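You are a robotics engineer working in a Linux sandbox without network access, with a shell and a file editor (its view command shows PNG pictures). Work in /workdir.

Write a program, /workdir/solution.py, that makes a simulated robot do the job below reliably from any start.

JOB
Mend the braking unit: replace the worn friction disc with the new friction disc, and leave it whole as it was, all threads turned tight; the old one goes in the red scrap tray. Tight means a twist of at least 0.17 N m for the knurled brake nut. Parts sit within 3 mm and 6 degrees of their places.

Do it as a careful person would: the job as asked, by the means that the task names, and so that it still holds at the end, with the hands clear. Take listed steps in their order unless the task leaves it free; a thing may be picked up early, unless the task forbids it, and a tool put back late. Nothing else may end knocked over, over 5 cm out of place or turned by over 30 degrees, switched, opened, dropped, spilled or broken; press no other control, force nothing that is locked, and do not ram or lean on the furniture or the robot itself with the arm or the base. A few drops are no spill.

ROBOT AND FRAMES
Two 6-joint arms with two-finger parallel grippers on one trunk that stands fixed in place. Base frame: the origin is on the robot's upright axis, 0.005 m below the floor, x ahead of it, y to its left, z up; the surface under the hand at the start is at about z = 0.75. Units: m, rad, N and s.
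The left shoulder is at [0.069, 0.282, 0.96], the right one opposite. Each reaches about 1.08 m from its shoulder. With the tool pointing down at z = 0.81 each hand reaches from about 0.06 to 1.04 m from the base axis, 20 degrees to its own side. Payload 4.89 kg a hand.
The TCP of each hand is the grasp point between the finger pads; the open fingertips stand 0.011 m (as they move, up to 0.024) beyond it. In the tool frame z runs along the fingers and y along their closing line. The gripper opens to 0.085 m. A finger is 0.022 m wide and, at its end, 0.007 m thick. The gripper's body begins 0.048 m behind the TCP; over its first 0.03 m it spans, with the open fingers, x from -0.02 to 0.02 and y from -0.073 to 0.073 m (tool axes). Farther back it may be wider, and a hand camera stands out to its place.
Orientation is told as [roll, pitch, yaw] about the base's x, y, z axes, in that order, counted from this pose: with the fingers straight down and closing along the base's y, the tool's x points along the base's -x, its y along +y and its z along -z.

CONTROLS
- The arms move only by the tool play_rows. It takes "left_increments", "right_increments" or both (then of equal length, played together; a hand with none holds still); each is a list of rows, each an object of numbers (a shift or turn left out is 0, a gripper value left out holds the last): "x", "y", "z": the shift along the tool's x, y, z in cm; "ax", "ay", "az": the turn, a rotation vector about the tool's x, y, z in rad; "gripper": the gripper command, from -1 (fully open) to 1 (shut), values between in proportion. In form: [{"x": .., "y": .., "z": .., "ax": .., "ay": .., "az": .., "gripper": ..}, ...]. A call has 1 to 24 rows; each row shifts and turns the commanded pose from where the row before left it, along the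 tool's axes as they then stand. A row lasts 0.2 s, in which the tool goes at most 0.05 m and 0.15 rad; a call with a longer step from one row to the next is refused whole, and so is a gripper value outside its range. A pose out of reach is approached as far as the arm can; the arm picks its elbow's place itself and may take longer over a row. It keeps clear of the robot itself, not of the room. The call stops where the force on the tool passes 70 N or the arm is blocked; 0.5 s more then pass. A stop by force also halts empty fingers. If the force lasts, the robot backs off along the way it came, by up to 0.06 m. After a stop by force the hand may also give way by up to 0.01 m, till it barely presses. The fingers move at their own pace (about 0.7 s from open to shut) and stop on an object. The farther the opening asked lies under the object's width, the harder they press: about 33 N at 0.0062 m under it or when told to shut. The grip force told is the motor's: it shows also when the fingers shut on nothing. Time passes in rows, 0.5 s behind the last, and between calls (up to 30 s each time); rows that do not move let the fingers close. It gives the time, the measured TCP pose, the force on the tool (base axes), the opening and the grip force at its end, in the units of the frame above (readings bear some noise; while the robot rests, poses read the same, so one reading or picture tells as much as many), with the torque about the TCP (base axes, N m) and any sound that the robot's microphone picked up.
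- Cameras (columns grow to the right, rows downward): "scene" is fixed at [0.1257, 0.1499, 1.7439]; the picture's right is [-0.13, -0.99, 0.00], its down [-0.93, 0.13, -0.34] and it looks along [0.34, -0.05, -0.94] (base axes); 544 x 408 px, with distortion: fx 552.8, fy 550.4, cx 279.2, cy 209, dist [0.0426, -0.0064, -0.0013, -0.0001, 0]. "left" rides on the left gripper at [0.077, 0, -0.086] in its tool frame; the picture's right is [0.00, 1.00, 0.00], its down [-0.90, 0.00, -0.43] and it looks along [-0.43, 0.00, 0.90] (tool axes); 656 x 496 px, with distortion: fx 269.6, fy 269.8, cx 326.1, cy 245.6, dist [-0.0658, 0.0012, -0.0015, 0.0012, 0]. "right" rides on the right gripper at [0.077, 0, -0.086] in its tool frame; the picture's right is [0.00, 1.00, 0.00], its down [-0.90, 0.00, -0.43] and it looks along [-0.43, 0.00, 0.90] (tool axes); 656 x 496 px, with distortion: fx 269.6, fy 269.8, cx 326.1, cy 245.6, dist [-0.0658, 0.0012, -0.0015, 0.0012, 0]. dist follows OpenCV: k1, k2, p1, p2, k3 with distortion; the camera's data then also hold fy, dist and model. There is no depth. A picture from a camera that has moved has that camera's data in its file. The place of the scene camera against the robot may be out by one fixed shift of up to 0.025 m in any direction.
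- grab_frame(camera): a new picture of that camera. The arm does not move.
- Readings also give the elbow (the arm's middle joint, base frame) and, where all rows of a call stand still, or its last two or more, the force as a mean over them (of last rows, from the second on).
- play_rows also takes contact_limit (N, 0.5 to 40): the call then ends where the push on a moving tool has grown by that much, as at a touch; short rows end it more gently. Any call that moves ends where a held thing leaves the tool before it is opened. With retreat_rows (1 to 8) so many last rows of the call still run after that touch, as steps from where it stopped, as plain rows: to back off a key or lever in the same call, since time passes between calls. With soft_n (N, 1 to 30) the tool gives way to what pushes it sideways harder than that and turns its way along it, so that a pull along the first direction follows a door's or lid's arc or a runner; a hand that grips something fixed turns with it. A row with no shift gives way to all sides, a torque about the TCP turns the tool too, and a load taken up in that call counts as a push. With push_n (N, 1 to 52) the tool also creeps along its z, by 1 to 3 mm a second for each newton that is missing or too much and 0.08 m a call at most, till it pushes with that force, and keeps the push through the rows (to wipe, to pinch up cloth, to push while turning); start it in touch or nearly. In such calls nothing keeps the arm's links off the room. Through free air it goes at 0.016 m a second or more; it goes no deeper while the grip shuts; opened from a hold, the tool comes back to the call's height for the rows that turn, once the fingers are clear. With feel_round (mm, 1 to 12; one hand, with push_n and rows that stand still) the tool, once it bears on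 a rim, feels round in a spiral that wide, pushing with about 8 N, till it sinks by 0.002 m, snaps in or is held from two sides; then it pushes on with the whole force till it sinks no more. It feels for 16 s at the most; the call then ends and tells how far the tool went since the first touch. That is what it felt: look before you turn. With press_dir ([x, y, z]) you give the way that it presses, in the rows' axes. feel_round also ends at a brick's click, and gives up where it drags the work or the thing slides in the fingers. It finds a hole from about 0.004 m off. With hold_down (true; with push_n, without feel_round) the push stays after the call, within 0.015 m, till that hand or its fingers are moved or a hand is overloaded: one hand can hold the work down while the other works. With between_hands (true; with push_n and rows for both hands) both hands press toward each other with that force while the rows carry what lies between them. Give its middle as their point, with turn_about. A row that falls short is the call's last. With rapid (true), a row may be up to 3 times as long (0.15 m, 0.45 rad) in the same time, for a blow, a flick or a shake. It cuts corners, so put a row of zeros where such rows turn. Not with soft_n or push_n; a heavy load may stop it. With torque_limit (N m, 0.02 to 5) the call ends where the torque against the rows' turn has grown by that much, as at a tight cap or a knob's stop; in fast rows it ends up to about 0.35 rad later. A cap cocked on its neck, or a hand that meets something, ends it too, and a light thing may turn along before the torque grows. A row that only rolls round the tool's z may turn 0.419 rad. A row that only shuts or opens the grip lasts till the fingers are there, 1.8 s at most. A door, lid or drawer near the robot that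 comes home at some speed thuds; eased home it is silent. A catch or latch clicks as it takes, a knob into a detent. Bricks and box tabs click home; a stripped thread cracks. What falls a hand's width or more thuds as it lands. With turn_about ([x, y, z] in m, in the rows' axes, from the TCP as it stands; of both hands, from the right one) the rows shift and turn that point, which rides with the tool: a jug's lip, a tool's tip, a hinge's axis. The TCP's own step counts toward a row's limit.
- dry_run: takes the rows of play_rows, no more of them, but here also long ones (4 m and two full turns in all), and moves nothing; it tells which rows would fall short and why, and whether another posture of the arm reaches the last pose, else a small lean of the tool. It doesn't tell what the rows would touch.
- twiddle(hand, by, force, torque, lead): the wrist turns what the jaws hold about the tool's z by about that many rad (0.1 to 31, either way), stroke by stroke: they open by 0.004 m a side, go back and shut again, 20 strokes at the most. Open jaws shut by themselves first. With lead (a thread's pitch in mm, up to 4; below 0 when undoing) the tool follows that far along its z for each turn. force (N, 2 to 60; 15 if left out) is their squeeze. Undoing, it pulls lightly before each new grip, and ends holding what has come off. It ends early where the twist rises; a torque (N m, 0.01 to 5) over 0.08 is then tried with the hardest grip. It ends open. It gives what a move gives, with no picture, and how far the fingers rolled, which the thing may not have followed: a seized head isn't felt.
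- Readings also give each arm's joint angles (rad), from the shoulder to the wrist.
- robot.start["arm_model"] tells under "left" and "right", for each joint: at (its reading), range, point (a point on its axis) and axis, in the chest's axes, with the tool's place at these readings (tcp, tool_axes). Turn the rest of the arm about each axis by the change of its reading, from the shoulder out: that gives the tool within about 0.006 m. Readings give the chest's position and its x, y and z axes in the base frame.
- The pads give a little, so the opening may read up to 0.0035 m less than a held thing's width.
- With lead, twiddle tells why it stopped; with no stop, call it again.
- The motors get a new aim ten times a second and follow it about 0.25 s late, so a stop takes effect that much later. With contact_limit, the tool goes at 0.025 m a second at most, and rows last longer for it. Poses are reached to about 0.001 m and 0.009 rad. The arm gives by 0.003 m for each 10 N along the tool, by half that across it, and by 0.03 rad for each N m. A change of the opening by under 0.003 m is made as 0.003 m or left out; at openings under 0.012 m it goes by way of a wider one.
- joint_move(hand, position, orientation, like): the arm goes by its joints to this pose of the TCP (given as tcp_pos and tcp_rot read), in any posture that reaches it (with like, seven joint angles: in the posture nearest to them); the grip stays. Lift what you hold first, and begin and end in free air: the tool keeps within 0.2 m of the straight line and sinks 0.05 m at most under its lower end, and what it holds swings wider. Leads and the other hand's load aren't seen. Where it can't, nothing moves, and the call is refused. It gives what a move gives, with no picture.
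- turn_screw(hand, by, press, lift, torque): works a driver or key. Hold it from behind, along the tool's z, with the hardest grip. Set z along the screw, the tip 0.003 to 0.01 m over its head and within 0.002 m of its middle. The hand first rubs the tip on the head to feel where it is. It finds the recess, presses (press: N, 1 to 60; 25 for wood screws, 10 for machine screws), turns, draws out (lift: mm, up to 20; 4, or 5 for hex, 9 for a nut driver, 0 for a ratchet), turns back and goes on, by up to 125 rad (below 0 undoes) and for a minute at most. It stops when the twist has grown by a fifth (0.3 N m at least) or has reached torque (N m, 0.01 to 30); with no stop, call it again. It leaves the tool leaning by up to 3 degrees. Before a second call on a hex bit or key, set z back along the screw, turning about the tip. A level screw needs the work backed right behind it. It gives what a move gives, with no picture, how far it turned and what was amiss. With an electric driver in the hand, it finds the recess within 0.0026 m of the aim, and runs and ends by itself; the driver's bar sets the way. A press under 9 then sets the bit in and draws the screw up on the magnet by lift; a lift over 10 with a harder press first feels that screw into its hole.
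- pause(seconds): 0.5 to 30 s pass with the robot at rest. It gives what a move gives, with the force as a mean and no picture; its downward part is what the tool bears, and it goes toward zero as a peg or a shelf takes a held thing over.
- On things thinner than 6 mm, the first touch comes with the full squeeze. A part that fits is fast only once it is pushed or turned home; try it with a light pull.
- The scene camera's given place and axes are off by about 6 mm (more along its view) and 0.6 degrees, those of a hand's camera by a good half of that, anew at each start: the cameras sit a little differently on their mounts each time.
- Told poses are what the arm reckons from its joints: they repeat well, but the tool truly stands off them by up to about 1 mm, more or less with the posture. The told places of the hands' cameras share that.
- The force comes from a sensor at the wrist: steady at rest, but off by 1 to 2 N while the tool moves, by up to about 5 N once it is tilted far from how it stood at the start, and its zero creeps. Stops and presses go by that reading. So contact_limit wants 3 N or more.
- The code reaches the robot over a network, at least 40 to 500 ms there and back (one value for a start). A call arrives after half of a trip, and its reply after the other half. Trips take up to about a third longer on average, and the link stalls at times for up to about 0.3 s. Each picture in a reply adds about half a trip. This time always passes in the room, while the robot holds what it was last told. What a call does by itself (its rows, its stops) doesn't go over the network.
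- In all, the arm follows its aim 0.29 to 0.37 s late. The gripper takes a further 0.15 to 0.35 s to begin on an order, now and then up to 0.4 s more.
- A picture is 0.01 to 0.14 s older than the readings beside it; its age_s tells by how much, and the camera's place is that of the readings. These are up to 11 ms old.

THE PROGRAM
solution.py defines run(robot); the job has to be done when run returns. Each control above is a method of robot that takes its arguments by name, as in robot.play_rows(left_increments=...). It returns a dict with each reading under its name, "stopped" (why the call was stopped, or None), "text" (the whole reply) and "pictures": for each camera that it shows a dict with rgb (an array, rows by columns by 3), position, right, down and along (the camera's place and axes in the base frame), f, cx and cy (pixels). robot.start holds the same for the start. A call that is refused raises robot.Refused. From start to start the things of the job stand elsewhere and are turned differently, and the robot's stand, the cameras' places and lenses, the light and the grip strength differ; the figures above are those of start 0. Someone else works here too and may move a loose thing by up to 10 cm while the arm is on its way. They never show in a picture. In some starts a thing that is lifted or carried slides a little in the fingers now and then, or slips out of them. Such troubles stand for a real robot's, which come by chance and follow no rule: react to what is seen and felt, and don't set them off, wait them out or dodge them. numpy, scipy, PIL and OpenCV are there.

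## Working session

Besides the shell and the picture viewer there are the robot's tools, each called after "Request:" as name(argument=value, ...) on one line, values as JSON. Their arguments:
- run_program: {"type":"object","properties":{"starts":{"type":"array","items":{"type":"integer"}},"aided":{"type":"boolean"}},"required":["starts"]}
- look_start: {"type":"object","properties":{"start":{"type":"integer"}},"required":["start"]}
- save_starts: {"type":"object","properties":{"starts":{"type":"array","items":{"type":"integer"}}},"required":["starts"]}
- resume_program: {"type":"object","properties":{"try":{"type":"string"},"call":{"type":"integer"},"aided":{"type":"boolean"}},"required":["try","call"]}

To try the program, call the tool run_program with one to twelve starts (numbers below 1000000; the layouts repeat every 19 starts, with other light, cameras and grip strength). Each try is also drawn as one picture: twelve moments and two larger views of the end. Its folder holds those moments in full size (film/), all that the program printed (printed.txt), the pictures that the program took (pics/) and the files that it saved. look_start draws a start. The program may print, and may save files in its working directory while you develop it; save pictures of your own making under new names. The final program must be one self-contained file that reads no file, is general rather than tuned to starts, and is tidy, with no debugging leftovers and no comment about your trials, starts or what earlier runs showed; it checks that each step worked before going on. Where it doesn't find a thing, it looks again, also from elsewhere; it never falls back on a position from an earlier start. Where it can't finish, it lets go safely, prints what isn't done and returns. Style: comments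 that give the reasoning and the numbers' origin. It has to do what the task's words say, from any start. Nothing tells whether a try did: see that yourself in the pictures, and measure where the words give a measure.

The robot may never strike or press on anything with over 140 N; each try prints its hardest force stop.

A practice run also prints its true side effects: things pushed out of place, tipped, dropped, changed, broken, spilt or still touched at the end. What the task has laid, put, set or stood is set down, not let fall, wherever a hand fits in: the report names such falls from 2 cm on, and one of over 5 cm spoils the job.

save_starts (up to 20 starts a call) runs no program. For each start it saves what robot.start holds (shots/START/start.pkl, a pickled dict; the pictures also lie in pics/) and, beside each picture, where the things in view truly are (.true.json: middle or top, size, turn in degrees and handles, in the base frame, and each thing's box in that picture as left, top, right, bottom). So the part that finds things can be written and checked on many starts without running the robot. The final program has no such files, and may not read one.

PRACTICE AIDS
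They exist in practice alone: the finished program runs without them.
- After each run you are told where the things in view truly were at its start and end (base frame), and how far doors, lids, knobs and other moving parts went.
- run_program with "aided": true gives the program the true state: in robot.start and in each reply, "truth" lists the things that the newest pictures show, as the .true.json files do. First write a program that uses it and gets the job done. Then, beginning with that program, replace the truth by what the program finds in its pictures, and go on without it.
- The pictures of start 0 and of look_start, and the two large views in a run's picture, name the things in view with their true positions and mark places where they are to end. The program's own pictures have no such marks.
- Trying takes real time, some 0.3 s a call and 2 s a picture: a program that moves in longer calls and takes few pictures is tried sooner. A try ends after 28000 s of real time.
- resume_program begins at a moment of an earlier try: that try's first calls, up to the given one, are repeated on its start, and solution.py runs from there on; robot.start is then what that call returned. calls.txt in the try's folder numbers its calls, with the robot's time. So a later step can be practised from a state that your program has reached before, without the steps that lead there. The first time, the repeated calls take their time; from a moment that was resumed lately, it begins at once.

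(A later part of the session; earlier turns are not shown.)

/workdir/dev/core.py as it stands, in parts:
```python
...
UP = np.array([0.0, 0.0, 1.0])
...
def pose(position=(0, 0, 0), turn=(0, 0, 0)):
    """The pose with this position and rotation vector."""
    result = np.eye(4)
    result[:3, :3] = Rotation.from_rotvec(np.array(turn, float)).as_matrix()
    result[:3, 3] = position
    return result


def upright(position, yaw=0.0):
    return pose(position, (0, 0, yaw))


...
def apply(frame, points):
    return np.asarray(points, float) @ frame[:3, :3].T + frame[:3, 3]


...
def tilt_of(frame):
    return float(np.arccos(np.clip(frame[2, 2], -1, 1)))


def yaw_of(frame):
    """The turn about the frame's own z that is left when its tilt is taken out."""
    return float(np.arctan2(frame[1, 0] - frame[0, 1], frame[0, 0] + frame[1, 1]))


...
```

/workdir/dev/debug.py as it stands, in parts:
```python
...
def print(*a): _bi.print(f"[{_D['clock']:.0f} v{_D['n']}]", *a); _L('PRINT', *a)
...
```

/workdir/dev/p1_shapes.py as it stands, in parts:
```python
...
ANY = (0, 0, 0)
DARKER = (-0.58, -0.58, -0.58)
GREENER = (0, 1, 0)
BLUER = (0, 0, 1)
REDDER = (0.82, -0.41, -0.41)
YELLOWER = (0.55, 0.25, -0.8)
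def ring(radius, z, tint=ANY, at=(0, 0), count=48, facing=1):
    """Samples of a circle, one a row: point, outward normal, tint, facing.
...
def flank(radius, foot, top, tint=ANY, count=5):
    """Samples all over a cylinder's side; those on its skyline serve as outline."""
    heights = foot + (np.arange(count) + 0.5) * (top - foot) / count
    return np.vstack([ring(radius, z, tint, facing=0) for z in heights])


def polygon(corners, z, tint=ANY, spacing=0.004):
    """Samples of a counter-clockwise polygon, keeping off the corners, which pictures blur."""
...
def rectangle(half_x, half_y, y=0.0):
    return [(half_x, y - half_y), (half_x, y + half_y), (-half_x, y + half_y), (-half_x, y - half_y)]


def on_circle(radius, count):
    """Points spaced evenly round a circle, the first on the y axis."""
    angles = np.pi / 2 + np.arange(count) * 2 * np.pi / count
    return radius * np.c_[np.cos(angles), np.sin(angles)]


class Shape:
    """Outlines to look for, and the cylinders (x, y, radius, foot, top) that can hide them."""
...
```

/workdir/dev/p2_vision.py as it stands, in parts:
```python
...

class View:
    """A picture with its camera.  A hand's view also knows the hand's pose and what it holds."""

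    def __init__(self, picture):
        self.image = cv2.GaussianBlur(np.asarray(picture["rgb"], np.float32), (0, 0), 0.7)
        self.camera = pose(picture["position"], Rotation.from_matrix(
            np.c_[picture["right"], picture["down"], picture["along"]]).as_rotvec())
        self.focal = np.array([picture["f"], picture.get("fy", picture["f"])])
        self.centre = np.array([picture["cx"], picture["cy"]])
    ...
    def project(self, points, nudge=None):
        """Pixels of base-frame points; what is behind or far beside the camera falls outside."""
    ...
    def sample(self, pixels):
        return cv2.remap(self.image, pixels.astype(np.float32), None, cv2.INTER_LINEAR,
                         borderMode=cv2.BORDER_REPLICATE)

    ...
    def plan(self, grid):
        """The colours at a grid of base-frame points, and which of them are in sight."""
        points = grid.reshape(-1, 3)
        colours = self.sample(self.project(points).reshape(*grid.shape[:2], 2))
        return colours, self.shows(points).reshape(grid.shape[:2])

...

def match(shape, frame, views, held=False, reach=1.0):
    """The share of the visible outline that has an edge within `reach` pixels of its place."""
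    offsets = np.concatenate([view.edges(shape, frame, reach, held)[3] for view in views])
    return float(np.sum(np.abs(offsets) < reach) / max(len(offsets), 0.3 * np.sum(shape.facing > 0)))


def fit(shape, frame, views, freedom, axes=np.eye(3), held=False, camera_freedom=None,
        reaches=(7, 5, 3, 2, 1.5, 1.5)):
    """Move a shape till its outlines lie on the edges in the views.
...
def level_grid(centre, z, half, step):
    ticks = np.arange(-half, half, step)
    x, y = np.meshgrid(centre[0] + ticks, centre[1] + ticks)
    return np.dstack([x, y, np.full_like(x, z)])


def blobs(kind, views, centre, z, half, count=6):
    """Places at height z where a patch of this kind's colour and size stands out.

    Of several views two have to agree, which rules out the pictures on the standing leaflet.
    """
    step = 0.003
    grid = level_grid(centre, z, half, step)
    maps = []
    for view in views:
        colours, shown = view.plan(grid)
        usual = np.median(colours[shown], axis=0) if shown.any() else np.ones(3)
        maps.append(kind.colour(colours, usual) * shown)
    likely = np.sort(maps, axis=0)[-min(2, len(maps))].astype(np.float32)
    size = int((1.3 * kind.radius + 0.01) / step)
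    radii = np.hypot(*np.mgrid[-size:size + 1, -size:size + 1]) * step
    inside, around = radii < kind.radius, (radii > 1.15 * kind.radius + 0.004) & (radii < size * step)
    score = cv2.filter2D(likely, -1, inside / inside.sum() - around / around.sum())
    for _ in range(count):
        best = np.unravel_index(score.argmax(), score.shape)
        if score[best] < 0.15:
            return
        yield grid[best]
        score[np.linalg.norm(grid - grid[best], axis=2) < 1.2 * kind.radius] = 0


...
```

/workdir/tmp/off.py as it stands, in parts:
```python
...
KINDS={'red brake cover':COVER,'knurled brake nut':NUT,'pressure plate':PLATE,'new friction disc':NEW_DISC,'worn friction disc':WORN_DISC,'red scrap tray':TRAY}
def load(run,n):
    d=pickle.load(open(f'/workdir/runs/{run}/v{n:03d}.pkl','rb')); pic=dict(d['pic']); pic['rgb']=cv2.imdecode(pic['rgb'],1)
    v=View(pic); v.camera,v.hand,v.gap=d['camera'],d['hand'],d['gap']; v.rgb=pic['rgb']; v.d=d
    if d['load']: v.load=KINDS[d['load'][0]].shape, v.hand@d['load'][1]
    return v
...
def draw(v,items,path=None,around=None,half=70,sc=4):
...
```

```bash
cd /workdir && cat > dev/p1b_kinds.py <<'E'


def ramp(values, low, high):
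    return np.clip((values - low) / (high - low), 0, 1)


def shares(colours):
    """Red, green and blue as shares of their sum, which light and shade leave alone."""
    return colours / (colours.sum(-1, keepdims=True) + 15)


# How likely a colour is to be a thing's.  The limits are wide, since the colours shift from start
# to start; colours only propose and veto, and outlines decide.

def red(colours):
    r, g, b = np.moveaxis(shares(colours), -1, 0)
    return ramp(r - np.maximum(g, b), 0.06, 0.14) * ramp(g - b, 0.16, 0.1)


def golden(colours):
    r, g, b = np.moveaxis(shares(colours), -1, 0)
    return ramp(np.minimum(r, g) - b, 0.01, 0.07)


def grey(colours):
    r, g, b = np.moveaxis(shares(colours), -1, 0)
    return ramp(r - b, 0.14, 0.08)


class Kind:
    """What a thing looks like, and how it can be held.

    rounds, marks: outlines that do not, and that do, show its turn; period: the turn after which
    it looks the same; colour, radius, middle: colour, size and height of its bulk; grips: diameter
    and height of the cylinders that the jaws can take; rests: the tilts at which it stays put.
    """

    def __init__(self, rounds, marks, solids, period, colour, radius, middle, grips=(), rests=(0,)):
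        self.rounds = Shape(rounds, solids) if rounds else None
        self.shape = Shape(rounds + marks, solids)
        self.height = max(solid[4] for solid in solids)
        self.period, self.colour, self.radius, self.middle = period, colour, radius, middle * UP
        self.grips, self.rests = grips, rests


STUDS = on_circle(0.037, 3)
HEXAGON = on_circle(0.0083, 6)      # the shaft's corners point at the studs

# Heights over the table at which each part's foot sits in the unit.
COVER_SEAT, DISC_SEAT, PLATE_SEAT, NUT_SEAT = 0.043, 0.066, 0.075, 0.081
STUD_TOP = 0.090
THREAD, PITCH = 0.006, 0.001        # a nut runs six turns, and then stands on the stud's point
TRAY_FLOOR = 0.004
STANDS, LIES, HEADSTAND = 0.0, np.pi / 2, np.pi

COVER_TOP = [ring(0.0523, 0.0705, REDDER, count=72),
             *[polygon(rectangle(0.025, 0.0045, y), 0.0722, GREENER) for y in (-0.03, 0.03)]]
COVER = Kind([COVER_TOP[0], flank(0.0525, 0, 0.07, REDDER, 12), ring(0.0523, 0.0005, REDDER, facing=-1),
              flank(0.0133, 0.073, 0.091, DARKER), ring(0.0128, 0.072, DARKER, count=24, facing=-1)],
             COVER_TOP[1:],
             [(0, 0, 0.0523, 0.0005, 0.0705), (0, 0, 0.0128, 0.07, 0.092)],
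             np.pi, red, 0.0525, 0.05, [(0.026, 0.0825)], (STANDS, LIES))
NUT = Kind([ring(0.0097, 0.0254, YELLOWER, count=32), ring(0.0032, 0.026, DARKER, count=20),
            flank(0.0096, 0.014, 0.026, YELLOWER), ring(0.0096, 0.0145, count=20, facing=-1),
            flank(0.0065, 0, 0.014, YELLOWER, 7), ring(0.0064, 0, YELLOWER, count=24, facing=-1),
            ring(0.0032, 0, DARKER, count=20, facing=-1)], [],
           [(0, 0, 0.0065, 0, 0.015), (0, 0, 0.0096, 0.0145, 0.0254), (0, 0, 0.003, 0.02, 0.026)],
           None, golden, 0.011, 0.015, [(0.02, 0.02)], (STANDS, LIES, HEADSTAND))
PLATE = Kind([ring(0.0429, 0.006), ring(0.0154, 0.018, count=36), ring(0.0206, 0.018, count=24),
              ring(0.021, 0.006, count=24, facing=-1)],
             [ring(0.0036, 0.006, at=stud, count=12) for stud in STUDS],
             [(0, 0, 0.043, 0, 0.006), (0, 0, 0.0206, 0.006, 0.018)],
             2 * np.pi / 3, grey, 0.043, 0.006, [(0.042, 0.012)])
TRAY = Kind([], [polygon(rectangle(0.07, 0.06), 0.025, REDDER, 0.006)], [(0, 0, 0.06, 0, TRAY_FLOOR)],
            np.pi, red, 0.068, 0.02)


def disc_kind(colour, lining, hub):
    return Kind([ring(0.0289, 0.009, lining), ring(0.0289, 0.0005, lining, facing=-1),
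                 ring(0.0141, 0.02, hub, count=36), flank(0.014, 0.009, 0.02, hub),
                 ring(0.0077, 0, count=24, facing=-1)],
                [polygon(HEXAGON, 0.02, DARKER, 0.0014)],
                [(0, 0, 0.029, 0.0005, 0.009), (0, 0, 0.014, 0.009, 0.02)],
                np.pi / 3, colour, 0.029, 0.008, [(0.028, 0.0145), (0.058, 0.0045)], (STANDS, LIES, HEADSTAND))


NEW_DISC = disc_kind(golden, YELLOWER, BLUER)
WORN_DISC = disc_kind(grey, ANY, ANY)


def unit_kind(disc, plate, nuts):
    """The open unit, with or without disc and plate, and with nuts on the studs listed."""
    flange = [(x * np.cos(a) - y * np.sin(a), x * np.sin(a) + y * np.cos(a))
              for a in np.arange(4) * np.pi / 2 for x, y in ((0.0552, -0.041), (0.0552, 0.041))]
    rounds = [ring(0.0486, 0.0593, YELLOWER)]
    marks = [polygon(flange, 0.0415, DARKER, 0.009)]
    marks += [ring(0.0038, 0.0158, DARKER, bolt, 12) for bolt in rectangle(0.0657, 0.0557)]
    solids = [(0, 0, 0.055, 0.012, 0.041), (0, 0, 0.0486, 0.041, 0.0593), (0, 0, 0.0425, 0.06, 0.066)]
    if plate:
        rounds += [ring(0.043, NUT_SEAT), ring(0.0155, PLATE_SEAT + PLATE.height, DARKER)]
        solids += [(0, 0, 0.043, PLATE_SEAT, NUT_SEAT), (0, 0, 0.021, NUT_SEAT, 0.086)]
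    else:
        rounds += [ring(0.0425, DISC_SEAT, BLUER)]
        solids += [(*stud, 0.0045, DISC_SEAT, STUD_TOP) for stud in STUDS]
    if disc:
        marks += [polygon(HEXAGON, DISC_SEAT + NEW_DISC.height, DARKER, 0.0014)]
    else:
        marks += [ring(0.0032, 0.0844, count=24)]   # the bright end of the shaft
    for stud in STUDS[sorted(nuts)]:
        marks += [ring(0.0033, NUT_SEAT + NUT.height, DARKER, stud, 24)]
        solids += [(*stud, 0.01, NUT_SEAT, NUT_SEAT + NUT.height)]
    return Kind(rounds, marks, solids, np.pi, grey, 0.043, NUT_SEAT if plate else DISC_SEAT)
E
python3 - <<'E'
p='/workdir/dev/p2_vision.py'; s=open(p).read()
s=s.replace('''def match(shape, frame, views, held=False, reach=1.0):
    """The share of the visible outline that has an edge within `reach` pixels of its place."""
    offsets = np.concatenate([view.edges(shape, frame, reach, held)[3] for view in views])
    return float(np.sum(np.abs(offsets) < reach) / max(len(offsets), 0.3 * np.sum(shape.facing > 0)))
''','''def match(shape, frame, views, held=False, reach=1.0, doubt=0):
    """The share of the visible outline that has an edge within `reach` pixels of its place.

    `doubt` adds so many misses to each view, which favours a pose that explains more edges.
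    """
    offsets = np.concatenate([view.edges(shape, frame, reach, held)[3] for view in views])
    count = max(len(offsets) + doubt * len(views), 0.3 * np.sum(shape.facing > 0))
    return float(np.sum(np.abs(offsets) < reach) / count)
''')
a=s.index('def blobs(')
s=s[:a]+'''def patch_score(kind, colours, shown, step):
    """How well a patch of the kind's colour and size stands out at each place of a plan."""
    size = int((1.3 * kind.radius + 0.01) / step)
    radii = np.hypot(*np.mgrid[-size:size + 1, -size:size + 1]) * step
    inside, around = radii < kind.radius, (radii > 1.15 * kind.radius + 0.004) & (radii < size * step)
    likely = (kind.colour(colours) * shown).astype(np.float32)
    return cv2.filter2D(likely, -1, inside / inside.sum() - around / around.sum())


def rim_score(kind, colours, shown, step, squashes):
    """How much of a rim of the kind's size runs round each place of a plan.

    Bare metal mirrors the room and has no colour of its own.  Edges are compared by twice their
    angle, so that light on dark counts like dark on light; a tilted rim is a squashed circle.
    """
    slopes = sum(cv2.Sobel(colours, -1, *way, scale=1 / 8) * unit for way, unit in (((1, 0), 1), ((0, 1), 1j)))
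    edges = (slopes ** 2).sum(2)
    edges = edges * shown / (np.abs(edges) + 50)
    size = int(kind.radius / step) + 2
    y, x = np.mgrid[-size:size + 1, -size:size + 1] * step
    scores = []
    for squash in squashes:
        for turn in np.exp(1j * np.arange(0, np.pi, np.pi / 6 if squash < 1 else np.pi)):
            place = (x + 1j * y) / turn
            weight = np.exp(-((np.hypot(place.real, place.imag / squash) - kind.radius) / step) ** 2)
            wanted = np.exp(2j * np.angle((place.real + 1j * place.imag / squash ** 2) * turn))
            scores.append(sum(cv2.filter2D(part(edges).astype(np.float32), -1, part(wanted) * weight / weight.sum())
                              for part in (np.real, np.imag)))
    return np.max(scores, axis=0)


def proposals(kind, views, centre, half, rises, tumbled):
    """Likely places of a thing's middle, the best first, at these heights over a centre.

    Of several views two have to agree, which rules out the pictures on the standing leaflet.
    """
    step = 0.003
    rate = patch_score
    if kind.colour is grey:
        rate = partial(rim_score, squashes=(1, 0.88, 0.76, 0.62) if tumbled else (1,))
    grids = np.array([level_grid(centre, centre[2] + rise, half, step) for rise in rises])
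    score = np.array([np.sort([rate(kind, *view.plan(grid), step) for view in views], axis=0)[-2:][0]
                      for grid in grids])
    for _ in range(12 if tumbled else 6):
        best = np.unravel_index(score.argmax(), score.shape)
        if score[best] < 0.15:
            return
        yield grids[best]
        score[np.linalg.norm((grids - grids[best]) * (1, 1, 0.4), axis=3) < 0.008 + 0.3 * kind.radius] = 0


def attitudes(step=0.5):
    """Turns that point a thing's axis evenly to all sides."""
    for tilt in np.linspace(0, np.pi, 7):
        for way in np.linspace(0, 2 * np.pi, 1 + int(2 * np.pi * np.sin(tilt) / step), endpoint=False):
            yield tilt * np.cos(way), tilt * np.sin(way), 0


def refine(kind, frame, views, loose):
    """The pose near a guess that fits the views best; a loose thing may also rise and tilt.

    The round outlines go first, as they look alike at any turn; of the turns that look alike in
    all outlines, the one nearest to the guess is taken.
    """
    freedom = [0.02, 0.02, 0.01 * loose, 0.2 * loose, 0.2 * loose, 0.2]
    if kind.rounds:
        frame = fit(kind.rounds, frame, views, freedom)[0]
    if kind.period:
        turns = [frame @ upright((0, 0, 0), turn)
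                 for turn in np.arange(-kind.period / 2, kind.period / 2, 0.05)]
        reach = 2.0 if kind.rounds else 7.0
        frame = max(turns, key=lambda turned: match(kind.shape, turned, views, reach=reach))
        frame = fit(kind.shape, frame, views, freedom, reaches=(2 * reach, reach, 2, 1.5, 1.5))[0]
    return frame


def is_seen(kind, frame, views):
    """Whether two of the views, or the only one, show such outlines with such a colour inside."""
    inside = apply(frame, ring(0.7 * kind.radius, kind.middle[2], count=24)[:, :3])
    votes = [match(kind.shape, frame, [view]) > SEEN
             and kind.colour(view.sample(view.project(inside)[None])).mean() > 0.4 for view in views]
    return sum(votes) >= min(2, len(views))


def detect(kind, views, near, half, rises=(0,), loose=False, tumbled=False):
    """The poses of the things of a kind about a pose, the best seen first."""
    def merit(frame, reach=1.0):
        return match(kind.shape, frame, views, reach=reach, doubt=30)

    found = []
    for place in proposals(kind, views, apply(near, kind.middle), half, rises, tumbled):
        guesses = [pose(place, turn) @ upright(-kind.middle, yaw_of(near))
                   for turn in (attitudes() if tumbled else [(0, 0, 0)])]
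        if kind.rounds:
            guesses = [fit(kind.rounds, guess, views, [0.02, 0.02, 0.005 * loose, 0, 0, 0], reaches=(9, 5))[0]
                       for guess in guesses]
        guesses = sorted(guesses, key=partial(merit, reach=2.0))[-4:]
        frame = max((refine(kind, guess, views, loose) for guess in guesses), key=merit)
        if is_seen(kind, frame, views) and abs(apply(frame, kind.middle)[2] - place[2]) < 0.05:
            found.append(frame)
    return sorted(found, key=merit, reverse=True)
'''
s=s.replace("class View:","SEEN = 0.55     # the share of an outline that has to be found; chance gives about a quarter\n\n\nclass View:")
open(p,'w').write(s)
E
cd /workdir; cat dev/p0_head.py dev/p1_shapes.py dev/p1b_kinds.py dev/p2_vision.py dev/p3_arm.py > dev/core.py; cat > tmp/t5.py <<'E'
exec(open('/workdir/tmp/off.py').read())
import time
def T(run,ns,name,centre,half,**k):
    vs=[load(run,n) for n in ns]; kind=KINDS[name]; t=time.time()
    fs=detect(kind,vs,upright((*centre,vs[0].d['table'])),half,loose=True,**k)
    print(run,ns,name,'%.1fs'%(time.time()-t),'truth',[(t['centre'],t['tilt']) for t in vs[-1].d['truth'] if t['name']==name and 'centre' in t])
    for f in fs: print('    ',apply(f,(0,0,kind.height/2)),'tilt %.1f'%np.degrees(tilt_of(f)),[round(match(kind.shape,f,[v]),2) for v in vs])
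A=dict(rises=np.arange(-0.005,0.11,0.012),tumbled=True)
T('011_start0',(18,19,20),'knurled brake nut',(0.45,0.1),0.25,**A)
T('011_start1',(14,15,16),'knurled brake nut',(0.5,0.27),0.25,**A)
T('012_start3',(43,44,45),'pressure plate',(0.6,0.1),0.25,**A)
T('012_start7',(42,43,44),'pressure plate',(0.4,0.1),0.25,**A)
T('012_start7',(42,43,44),'worn friction disc',(0.45,0.0),0.25,**A)
T('012_start7',(42,43,44),'new friction disc',(0.45,0.0),0.25,**A)
T('012_start7',(42,43,44),'red brake cover',(0.45,0.1),0.3,**A)
T('012_start13',(32,33,34),'new friction disc',(0.8,0.3),0.5)
E
python3 tmp/t5.py
```

```text
011_start0 (18, 19, 20) knurled brake nut 10.1s truth [([0.512, 0.296, 0.763], 0), ([0.427, 0.305, 0.763], 0), ([0.417, 0.036, 0.76], 90)]
     [0.5101 0.295  0.7628] tilt 1.6 [0.95, 0.9, 0.89]
     [0.51   0.2948 0.763 ] tilt 1.3 [0.96, 0.89, 0.88]
     [0.5101 0.295  0.7628] tilt 1.6 [0.96, 0.89, 0.86]
     [0.5102 0.2951 0.7626] tilt 1.6 [0.94, 0.88, 0.87]
     [0.4264 0.3033 0.7633] tilt 2.5 [0.9, 0.9, 0.93]
     [0.4264 0.3036 0.7625] tilt 1.9 [0.81, 0.91, 0.94]
     [0.4264 0.3035 0.7626] tilt 1.9 [0.8, 0.91, 0.92]
     [0.4179 0.0364 0.7579] tilt 85.8 [0.53, 0.57, 0.63]
011_start1 (14, 15, 16) knurled brake nut 9.9s truth [([0.553, 0.291, 0.752], 90), ([0.365, 0.363, 0.837], 0), ([0.414, 0.322, 0.837], 0)]
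     [0.4192 0.3208 0.8367] tilt 20.8 [0.8, 0.82, 0.5]
     [0.416  0.3212 0.8355] tilt 4.6 [0.75, 0.77, 0.46]
012_start3 (43, 44, 45) pressure plate 16.7s truth [([0.524, 0.074, 0.751], 0)]
     [0.5245 0.0749 0.7502] tilt 0.4 [0.89, 0.92, 0.8]
012_start7 (42, 43, 44) pressure plate 14.5s truth [([0.322, 0.186, 0.759], 0)]
     [0.3224 0.185  0.7554] tilt 1.4 [0.86, 0.91, 0.76]
012_start7 (42, 43, 44) worn friction disc 11.6s truth [([0.533, -0.151, 0.764], 0)]
     [ 0.5373 -0.1542  0.7603] tilt 0.7 [0.92, 0.0, 0.95]
     [ 0.5373 -0.1542  0.7603] tilt 0.6 [0.92, 0.0, 0.95]
     [ 0.5373 -0.1542  0.7603] tilt 0.7 [0.91, 0.0, 0.95]
012_start7 (42, 43, 44) new friction disc 9.3s truth [([0.469, 0.11, 0.826], 0)]
     [0.4714 0.1095 0.8229] tilt 2.4 [0.78, 0.75, 0.71]
     [0.4714 0.1095 0.8228] tilt 2.5 [0.79, 0.74, 0.69]
     [0.4714 0.1095 0.8228] tilt 2.5 [0.78, 0.73, 0.7]
012_start7 (42, 43, 44) red brake cover 17.7s truth [([0.45, 0.274, 0.796], 0)]
     [0.4501 0.2734 0.7935] tilt 0.4 [0.91, 0.89, 0.81]
     [0.4501 0.2734 0.7935] tilt 0.4 [0.91, 0.89, 0.81]
     [0.4501 0.2734 0.7935] tilt 0.4 [0.91, 0.89, 0.81]
     [0.4502 0.2734 0.7935] tilt 0.4 [0.91, 0.89, 0.81]
     [0.4503 0.2733 0.7723] tilt 179.4 [0.94, 0.92, 0.94]
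     [0.4504 0.2733 0.7722] tilt 179.3 [0.94, 0.92, 0.93]
012_start13 (32, 33, 34) new friction disc 0.9s truth [([0.97, 0.362, 0.755], 0)]
     [0.971  0.3612 0.7563] tilt 1.6 [0.58, 0.82, 0.17]
```

```bash
cd /workdir && cat > tmp/t6.py <<'E'
exec(open('/workdir/tmp/off.py').read())
ims=[]
for run,ns,c in (('011_start0',(17,18,19,20),[0.417,0.036,0.76]),('011_start1',(13,14,15,16),[0.553,0.291,0.753])):
    vs=[load(run,n) for n in ns]
    print([np.round(p,3).tolist() for p in proposals(NUT,vs[1:],np.array([*c[:2],vs[0].d['table']+0.015]),0.25,np.arange(-0.005,0.11,0.012),True)])
    gs=[fit(NUT.rounds,pose(c,t)@upright(-NUT.middle),vs,[.02,.02,.005,0,0,0],reaches=(9,5))[0] for t in attitudes()]
    gs=sorted(gs,key=lambda f:-match(NUT.shape,f,vs,reach=2,doubt=30))[:6]
    fs=[refine(NUT,g,vs,True) for g in gs]
    for f in fs: print(apply(f,(0,0,0.013)),f[:3,2],[round(match(NUT.shape,f,[v]),2) for v in vs])
    for v in vs: ims.append(draw(v,[(NUT.shape,fs[0])],around=c,half=20,sc=8))
cv2.imwrite('tmp/m.png',np.vstack([np.hstack(ims[i:i+4]) for i in range(0,len(ims),4)]))
E
python3 tmp/t6.py
```

```text
[[0.419, 0.038, 0.76], [0.497, 0.284, 0.796], [0.416, 0.044, 0.784], [0.485, 0.263, 0.82], [0.413, 0.053, 0.808], [0.479, 0.254, 0.832], [0.491, 0.272, 0.808], [0.419, 0.284, 0.796], [0.467, -0.034, 0.82], [0.464, -0.01, 0.808], [0.413, -0.058, 0.808], [0.404, -0.031, 0.808]]
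[0.4176 0.0365 0.7582] [0.948  0.3166 0.0318] [0.55, 0.63, 0.51, 0.43]
[0.4171 0.0331 0.7504] [0.5215 0.4648 0.7155] [0.37, 0.55, 0.2, 0.63]
[0.4172 0.0362 0.7581] [ 0.9556  0.2902 -0.0521] [0.59, 0.55, 0.48, 0.51]
[0.4259 0.0343 0.7468] [-0.2     0.3279  0.9233] [0.39, 0.34, 0.39, 0.51]
[0.4172 0.0329 0.7497] [0.502  0.4646 0.7295] [0.38, 0.52, 0.19, 0.59]
[0.4176 0.0358 0.7581] [-0.8101 -0.5766  0.1066] [0.28, 0.25, 0.29, 0.28]
[[0.555, 0.293, 0.754], [0.54, 0.299, 0.778], [0.414, 0.323, 0.838], [0.423, 0.317, 0.826], [0.546, 0.287, 0.766], [0.525, 0.305, 0.802], [0.435, 0.539, 0.766], [0.528, 0.293, 0.802], [0.429, 0.314, 0.802], [0.408, 0.329, 0.862], [0.36, 0.362, 0.85], [0.372, 0.383, 0.778]]
[0.5556 0.2905 0.7523] [0.6279 0.7779 0.0255] [0.49, 0.43, 0.52, 0.51]
[0.5556 0.2908 0.7523] [0.5231 0.8309 0.1897] [0.73, 0.48, 0.72, 0.44]
[0.5586 0.2884 0.7471] [-0.1149  0.6527  0.7489] [0.44, 0.37, 0.56, 0.44]
[0.558  0.2883 0.7525] [-0.5171 -0.8498 -0.1018] [0.3, 0.3, 0.37, 0.36]
[0.5539 0.2893 0.7528] [ 0.7178  0.6432 -0.2665] [0.33, 0.49, 0.45, 0.38]
[0.5551 0.2918 0.7535] [ 0.0464 -0.4611 -0.8861] [0.31, 0.3, 0.39, 0.35]
```

View /workdir/tmp/m.png

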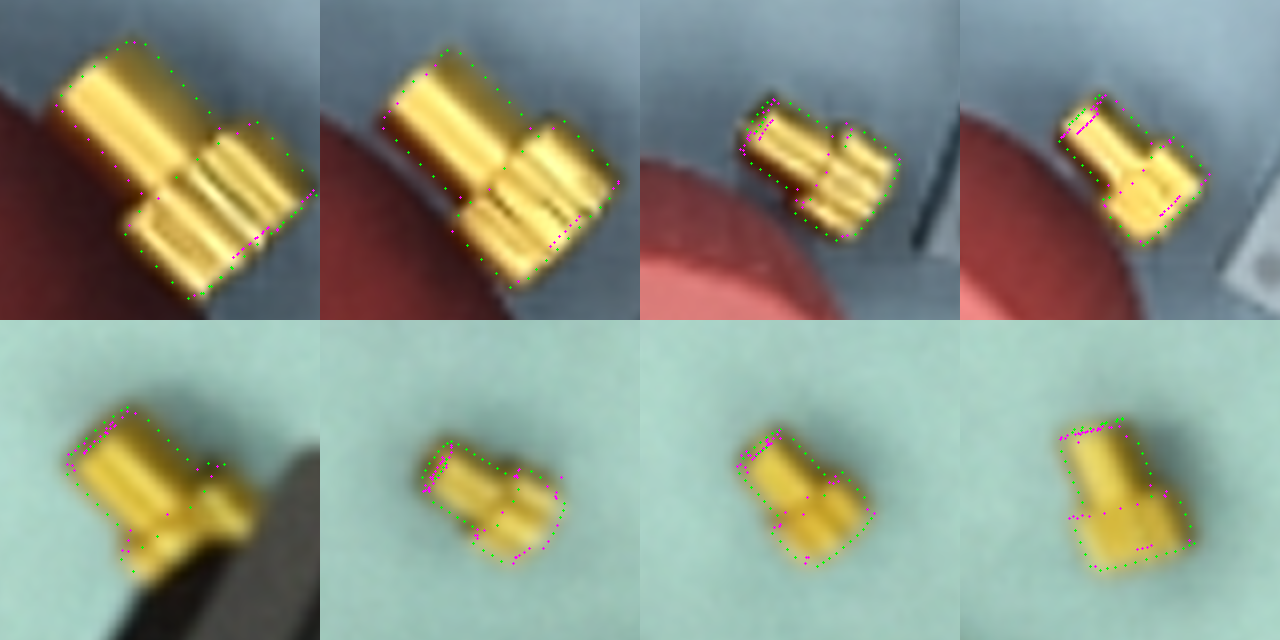

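```bash
cd /workdir && ls && ls dev dev/old tmp && cat build.sh && wc -l dev/*.py && cat dev/p0_head.py dev/p1_shapes.py dev/p1b_kinds.py
```

```text
__pycache__
build.sh
dev
pics
runs
shots
solution.py
start0
tmp
dev:
core.py
debug.py
e1.py
e2.py
e3.py
e4.py
e5.py
e6.py
e7.py
lib0.py
old
p0_head.py
p1_shapes.py
p1b_kinds.py
p2_vision.py
p3_arm.py
p4_job.py
x1.py

dev/old:
p0_head.py
p1_shapes.py
p1b_kinds.py
p2_vision.py
p3_arm.py
p4_job.py

tmp:
a.png
b.png
cal.py
lg.sh
m.png
m.py
m2.py
m3.py
meas.py
mont.py
off.py
rect.py
sc0.png
sc1.png
slides.py
t1.py
t2.py
t3.py
t4.py
t5.py
t6.py
vis.py
#!/bin/bash
cd /workdir
cat dev/p0_head.py dev/p1_shapes.py dev/p1b_kinds.py dev/p2_vision.py dev/p3_arm.py dev/p4_job.py > dev/core.py
cp dev/core.py solution.py
for f in "$@"; do cat dev/$f.py >> solution.py; done
python3 -m py_compile solution.py
   680 dev/core.py
    56 dev/debug.py
    31 dev/e1.py
    25 dev/e2.py
    33 dev/e3.py
    61 dev/e4.py
    41 dev/e5.py
    44 dev/e6.py
    30 dev/e7.py
    51 dev/lib0.py
    67 dev/p0_head.py
    85 dev/p1_shapes.py
   112 dev/p1b_kinds.py
   261 dev/p2_vision.py
   155 dev/p3_arm.py
   691 dev/p4_job.py
    31 dev/x1.py
  2454 total
"""Mend the braking unit: swap the worn friction disc for the new one.

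The leaflet gives the stack, bottom to top: hex shaft and three studs, friction disc, pressure
plate, three knurled nuts, red cover.  The left hand takes it apart from the top, parks the parts
on bare table, sets the worn disc in the scrap tray and builds the stack up again.

Everything is located by fitting the known outlines of the parts to edges in the hand camera's
pictures, afresh before each grasp and each placing, since things may be moved and may slip.
Poses are 4 x 4 matrices.  A part's frame lies in the middle of its foot, with z up its axis.
"""
from contextlib import suppress
from functools import partial

import cv2
import numpy as np
from scipy.spatial.transform import Rotation

UP = np.array([0.0, 0.0, 1.0])


# ---------------------------------------------------------------------------------------- poses

def pose(position=(0, 0, 0), turn=(0, 0, 0)):
    """The pose with this position and rotation vector."""
    result = np.eye(4)
    result[:3, :3] = Rotation.from_rotvec(np.array(turn, float)).as_matrix()
    result[:3, 3] = position
    return result


def upright(position, yaw=0.0):
    return pose(position, (0, 0, yaw))


def raised(frame, height):
    return pose((0, 0, height)) @ frame


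def apply(frame, points):
    return np.asarray(points, float) @ frame[:3, :3].T + frame[:3, 3]


def relative(frame, other):
    """The pose `other` as seen from `frame`."""
    return np.linalg.solve(frame, other)


def turn_of(frame):
    return Rotation.from_matrix(frame[:3, :3]).as_rotvec()


def tilt_of(frame):
    return float(np.arccos(np.clip(frame[2, 2], -1, 1)))


def yaw_of(frame):
    """The turn about the frame's own z that is left when its tilt is taken out."""
    return float(np.arctan2(frame[1, 0] - frame[0, 1], frame[0, 0] + frame[1, 1]))


def wrap(angle, period=2 * np.pi):
    return (angle + period / 2) % period - period / 2


def flat_distance(a, b):
    return float(np.hypot(a[0] - b[0], a[1] - b[1]))


# ---------------------------------------------------------------------------------------- shapes
# Sizes (m) are the parts' own, measured with the jaws and in calibrated pictures.

# How the colour inside an outline differs from the colour outside it, as RGB weights.
ANY = (0, 0, 0)
DARKER = (-0.58, -0.58, -0.58)
GREENER = (0, 1, 0)
BLUER = (0, 0, 1)
REDDER = (0.82, -0.41, -0.41)
YELLOWER = (0.55, 0.25, -0.8)


def ring(radius, z, tint=ANY, at=(0, 0), count=48, facing=1):
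    """Samples of a circle, one a row: point, outward normal, tint, facing.

    `facing` is 1 for the rim of a top face, -1 for that of an underside, and 0 on a smooth flank.
    """
    angles = (np.arange(count) + 0.5) * 2 * np.pi / count
    normals = np.c_[np.cos(angles), np.sin(angles), np.zeros(count)]
    return np.c_[normals * radius + (*at, z), normals, np.tile((*tint, facing), (count, 1))]


def flank(radius, foot, top, tint=ANY, count=5):
    """Samples all over a cylinder's side; those on its skyline serve as outline."""
    heights = foot + (np.arange(count) + 0.5) * (top - foot) / count
    return np.vstack([ring(radius, z, tint, facing=0) for z in heights])


def polygon(corners, z, tint=ANY, spacing=0.004):
    """Samples of a counter-clockwise polygon, keeping off the corners, which pictures blur."""
    corners = np.array(corners, float)
    rows = []
    for a, b in zip(corners, np.roll(corners, -1, axis=0)):
        length = np.linalg.norm(b - a)
        along = (b - a) / length
        for s in np.linspace(0.0014, length - 0.0014, max(3, round(length / spacing))):
            rows.append([*(a + along * s), z, along[1], -along[0], 0, *tint, 1])
    return np.array(rows)


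def rectangle(half_x, half_y, y=0.0):
    return [(half_x, y - half_y), (half_x, y + half_y), (-half_x, y + half_y), (-half_x, y - half_y)]


def on_circle(radius, count):
    """Points spaced evenly round a circle, the first on the y axis."""
    angles = np.pi / 2 + np.arange(count) * 2 * np.pi / count
    return radius * np.c_[np.cos(angles), np.sin(angles)]


class Shape:
    """Outlines to look for, and the cylinders (x, y, radius, foot, top) that can hide them."""

    def __init__(self, outlines, solids):
        self.points, self.normals, self.tints, self.facing = np.hsplit(np.vstack(outlines), (3, 6, 9))
        self.tangents = np.where(self.facing, np.cross(UP, self.normals), UP)
        self.solids = solids

    def outline(self, eye):
        """The samples that show as edges to an eye in the shape's frame, and their ways outward."""
        rays = eye - self.points
        rays /= np.linalg.norm(rays, axis=1, keepdims=True)
        skyline = np.abs((rays * self.normals).sum(1)) < np.pi / 48 * np.hypot(rays[:, 0], rays[:, 1])
        end_on = np.abs((rays * self.tangents).sum(1)) > 0.93
        index = np.flatnonzero((skyline | (self.facing[:, 0] != 0)) & ~end_on)
        index = index[~self.hides(self.points[index], eye)]
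        turned_away = (self.facing != 0) & (self.facing * rays[:, 2:] < 0.1)
        return index, np.where(turned_away, self.facing * UP, self.normals)[index]

    def hides(self, points, eye):
        """Which points are hidden from the eye by this shape; both in the shape's frame."""
        rays = eye - points
        rise = np.where(np.abs(rays[:, 2]) < 1e-9, 1e-9, rays[:, 2])
        hidden = np.zeros(len(points), bool)
        for x, y, radius, foot, top in self.solids:
            a, b = (foot - points[:, 2]) / rise, (top - points[:, 2]) / rise
            enter, leave = np.maximum(np.minimum(a, b), 0), np.maximum(a, b)
            start = points[:, :2] - (x, y)
            nearest = -(start * rays[:, :2]).sum(1) / ((rays[:, :2] ** 2).sum(1) + 1e-12)
            nearest = np.clip(nearest, enter, leave)[:, None]
            miss = np.linalg.norm(start + nearest * rays[:, :2], axis=1)
            hidden |= (leave > 1e-4) & (miss < radius - 0.0002)
        return hidden



def ramp(values, low, high):
    return np.clip((values - low) / (high - low), 0, 1)


def shares(colours):
    """Red, green and blue as shares of their sum, which light and shade leave alone."""
    return colours / (colours.sum(-1, keepdims=True) + 15)


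# How likely a colour is to be a thing's.  The limits are wide, since the colours shift from start
# to start; colours only propose and veto, and outlines decide.

def red(colours):
    r, g, b = np.moveaxis(shares(colours), -1, 0)
    return ramp(r - np.maximum(g, b), 0.06, 0.14) * ramp(g - b, 0.16, 0.1)


def golden(colours):
    r, g, b = np.moveaxis(shares(colours), -1, 0)
    return ramp(np.minimum(r, g) - b, 0.01, 0.07)


def grey(colours):
    r, g, b = np.moveaxis(shares(colours), -1, 0)
    return ramp(r - b, 0.14, 0.08)


class Kind:
    """What a thing looks like, and how it can be held.

    rounds, marks: outlines that do not, and that do, show its turn; period: the turn after which
    it looks the same; colour, radius, middle: colour, size and height of its bulk; grips: diameter
    and height of the cylinders that the jaws can take; rests: the tilts at which it stays put.
    """

    def __init__(self, rounds, marks, solids, period, colour, radius, middle, grips=(), rests=(0,)):
        self.rounds = Shape(rounds, solids) if rounds else None
        self.shape = Shape(rounds + marks, solids)
        self.height = max(solid[4] for solid in solids)
        self.period, self.colour, self.radius, self.middle = period, colour, radius, middle * UP
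        self.grips, self.rests = grips, rests


STUDS = on_circle(0.037, 3)
HEXAGON = on_circle(0.0083, 6)      # the shaft's corners point at the studs

# Heights over the table at which each part's foot sits in the unit.
COVER_SEAT, DISC_SEAT, PLATE_SEAT, NUT_SEAT = 0.043, 0.066, 0.075, 0.081
STUD_TOP = 0.090
THREAD, PITCH = 0.006, 0.001        # a nut runs six turns, and then stands on the stud's point
TRAY_FLOOR = 0.004
STANDS, LIES, HEADSTAND = 0.0, np.pi / 2, np.pi

COVER_TOP = [ring(0.0523, 0.0705, REDDER, count=72),
             *[polygon(rectangle(0.025, 0.0045, y), 0.0722, GREENER) for y in (-0.03, 0.03)]]
COVER = Kind([COVER_TOP[0], flank(0.0525, 0, 0.07, REDDER, 12), ring(0.0523, 0.0005, REDDER, facing=-1),
              flank(0.0133, 0.073, 0.091, DARKER), ring(0.0128, 0.072, DARKER, count=24, facing=-1)],
             COVER_TOP[1:],
             [(0, 0, 0.0523, 0.0005, 0.0705), (0, 0, 0.0128, 0.07, 0.092)],
             np.pi, red, 0.0525, 0.05, [(0.026, 0.0825)], (STANDS, LIES))
NUT = Kind([ring(0.0097, 0.0254, YELLOWER, count=32), ring(0.0032, 0.026, DARKER, count=20),
            flank(0.0096, 0.014, 0.026, YELLOWER), ring(0.0096, 0.0145, count=20, facing=-1),
            flank(0.0065, 0, 0.014, YELLOWER, 7), ring(0.0064, 0, YELLOWER, count=24, facing=-1),
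            ring(0.0032, 0, DARKER, count=20, facing=-1)], [],
           [(0, 0, 0.0065, 0, 0.015), (0, 0, 0.0096, 0.0145, 0.0254), (0, 0, 0.003, 0.02, 0.026)],
           None, golden, 0.011, 0.015, [(0.02, 0.02)], (STANDS, LIES, HEADSTAND))
PLATE = Kind([ring(0.0429, 0.006), ring(0.0154, 0.018, count=36), ring(0.0206, 0.018, count=24),
              ring(0.021, 0.006, count=24, facing=-1)],
             [ring(0.0036, 0.006, at=stud, count=12) for stud in STUDS],
             [(0, 0, 0.043, 0, 0.006), (0, 0, 0.0206, 0.006, 0.018)],
             2 * np.pi / 3, grey, 0.043, 0.006, [(0.042, 0.012)])
TRAY = Kind([], [polygon(rectangle(0.07, 0.06), 0.025, REDDER, 0.006)], [(0, 0, 0.06, 0, TRAY_FLOOR)],
            np.pi, red, 0.068, 0.02)


def disc_kind(colour, lining, hub):
    return Kind([ring(0.0289, 0.009, lining), ring(0.0289, 0.0005, lining, facing=-1),
                 ring(0.0141, 0.02, hub, count=36), flank(0.014, 0.009, 0.02, hub),
                 ring(0.0077, 0, count=24, facing=-1)],
                [polygon(HEXAGON, 0.02, DARKER, 0.0014)],
                [(0, 0, 0.029, 0.0005, 0.009), (0, 0, 0.014, 0.009, 0.02)],
                np.pi / 3, colour, 0.029, 0.008, [(0.028, 0.0145), (0.058, 0.0045)], (STANDS, LIES, HEADSTAND))


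NEW_DISC = disc_kind(golden, YELLOWER, BLUER)
WORN_DISC = disc_kind(grey, ANY, ANY)


def unit_kind(disc, plate, nuts):
    """The open unit, with or without disc and plate, and with nuts on the studs listed."""
    flange = [(x * np.cos(a) - y * np.sin(a), x * np.sin(a) + y * np.cos(a))
              for a in np.arange(4) * np.pi / 2 for x, y in ((0.0552, -0.041), (0.0552, 0.041))]
    rounds = [ring(0.0486, 0.0593, YELLOWER)]
    marks = [polygon(flange, 0.0415, DARKER, 0.009)]
    marks += [ring(0.0038, 0.0158, DARKER, bolt, 12) for bolt in rectangle(0.0657, 0.0557)]
    solids = [(0, 0, 0.055, 0.012, 0.041), (0, 0, 0.0486, 0.041, 0.0593), (0, 0, 0.0425, 0.06, 0.066)]
    if plate:
        rounds += [ring(0.043, NUT_SEAT), ring(0.0155, PLATE_SEAT + PLATE.height, DARKER)]
        solids += [(0, 0, 0.043, PLATE_SEAT, NUT_SEAT), (0, 0, 0.021, NUT_SEAT, 0.086)]
    else:
        rounds += [ring(0.0425, DISC_SEAT, BLUER)]
        solids += [(*stud, 0.0045, DISC_SEAT, STUD_TOP) for stud in STUDS]
    if disc:
        marks += [polygon(HEXAGON, DISC_SEAT + NEW_DISC.height, DARKER, 0.0014)]
    else:
        marks += [ring(0.0032, 0.0844, count=24)]   # the bright end of the shaft
    for stud in STUDS[sorted(nuts)]:
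        marks += [ring(0.0033, NUT_SEAT + NUT.height, DARKER, stud, 24)]
        solids += [(*stud, 0.01, NUT_SEAT, NUT_SEAT + NUT.height)]
    return Kind(rounds, marks, solids, np.pi, grey, 0.043, NUT_SEAT if plate else DISC_SEAT)
```

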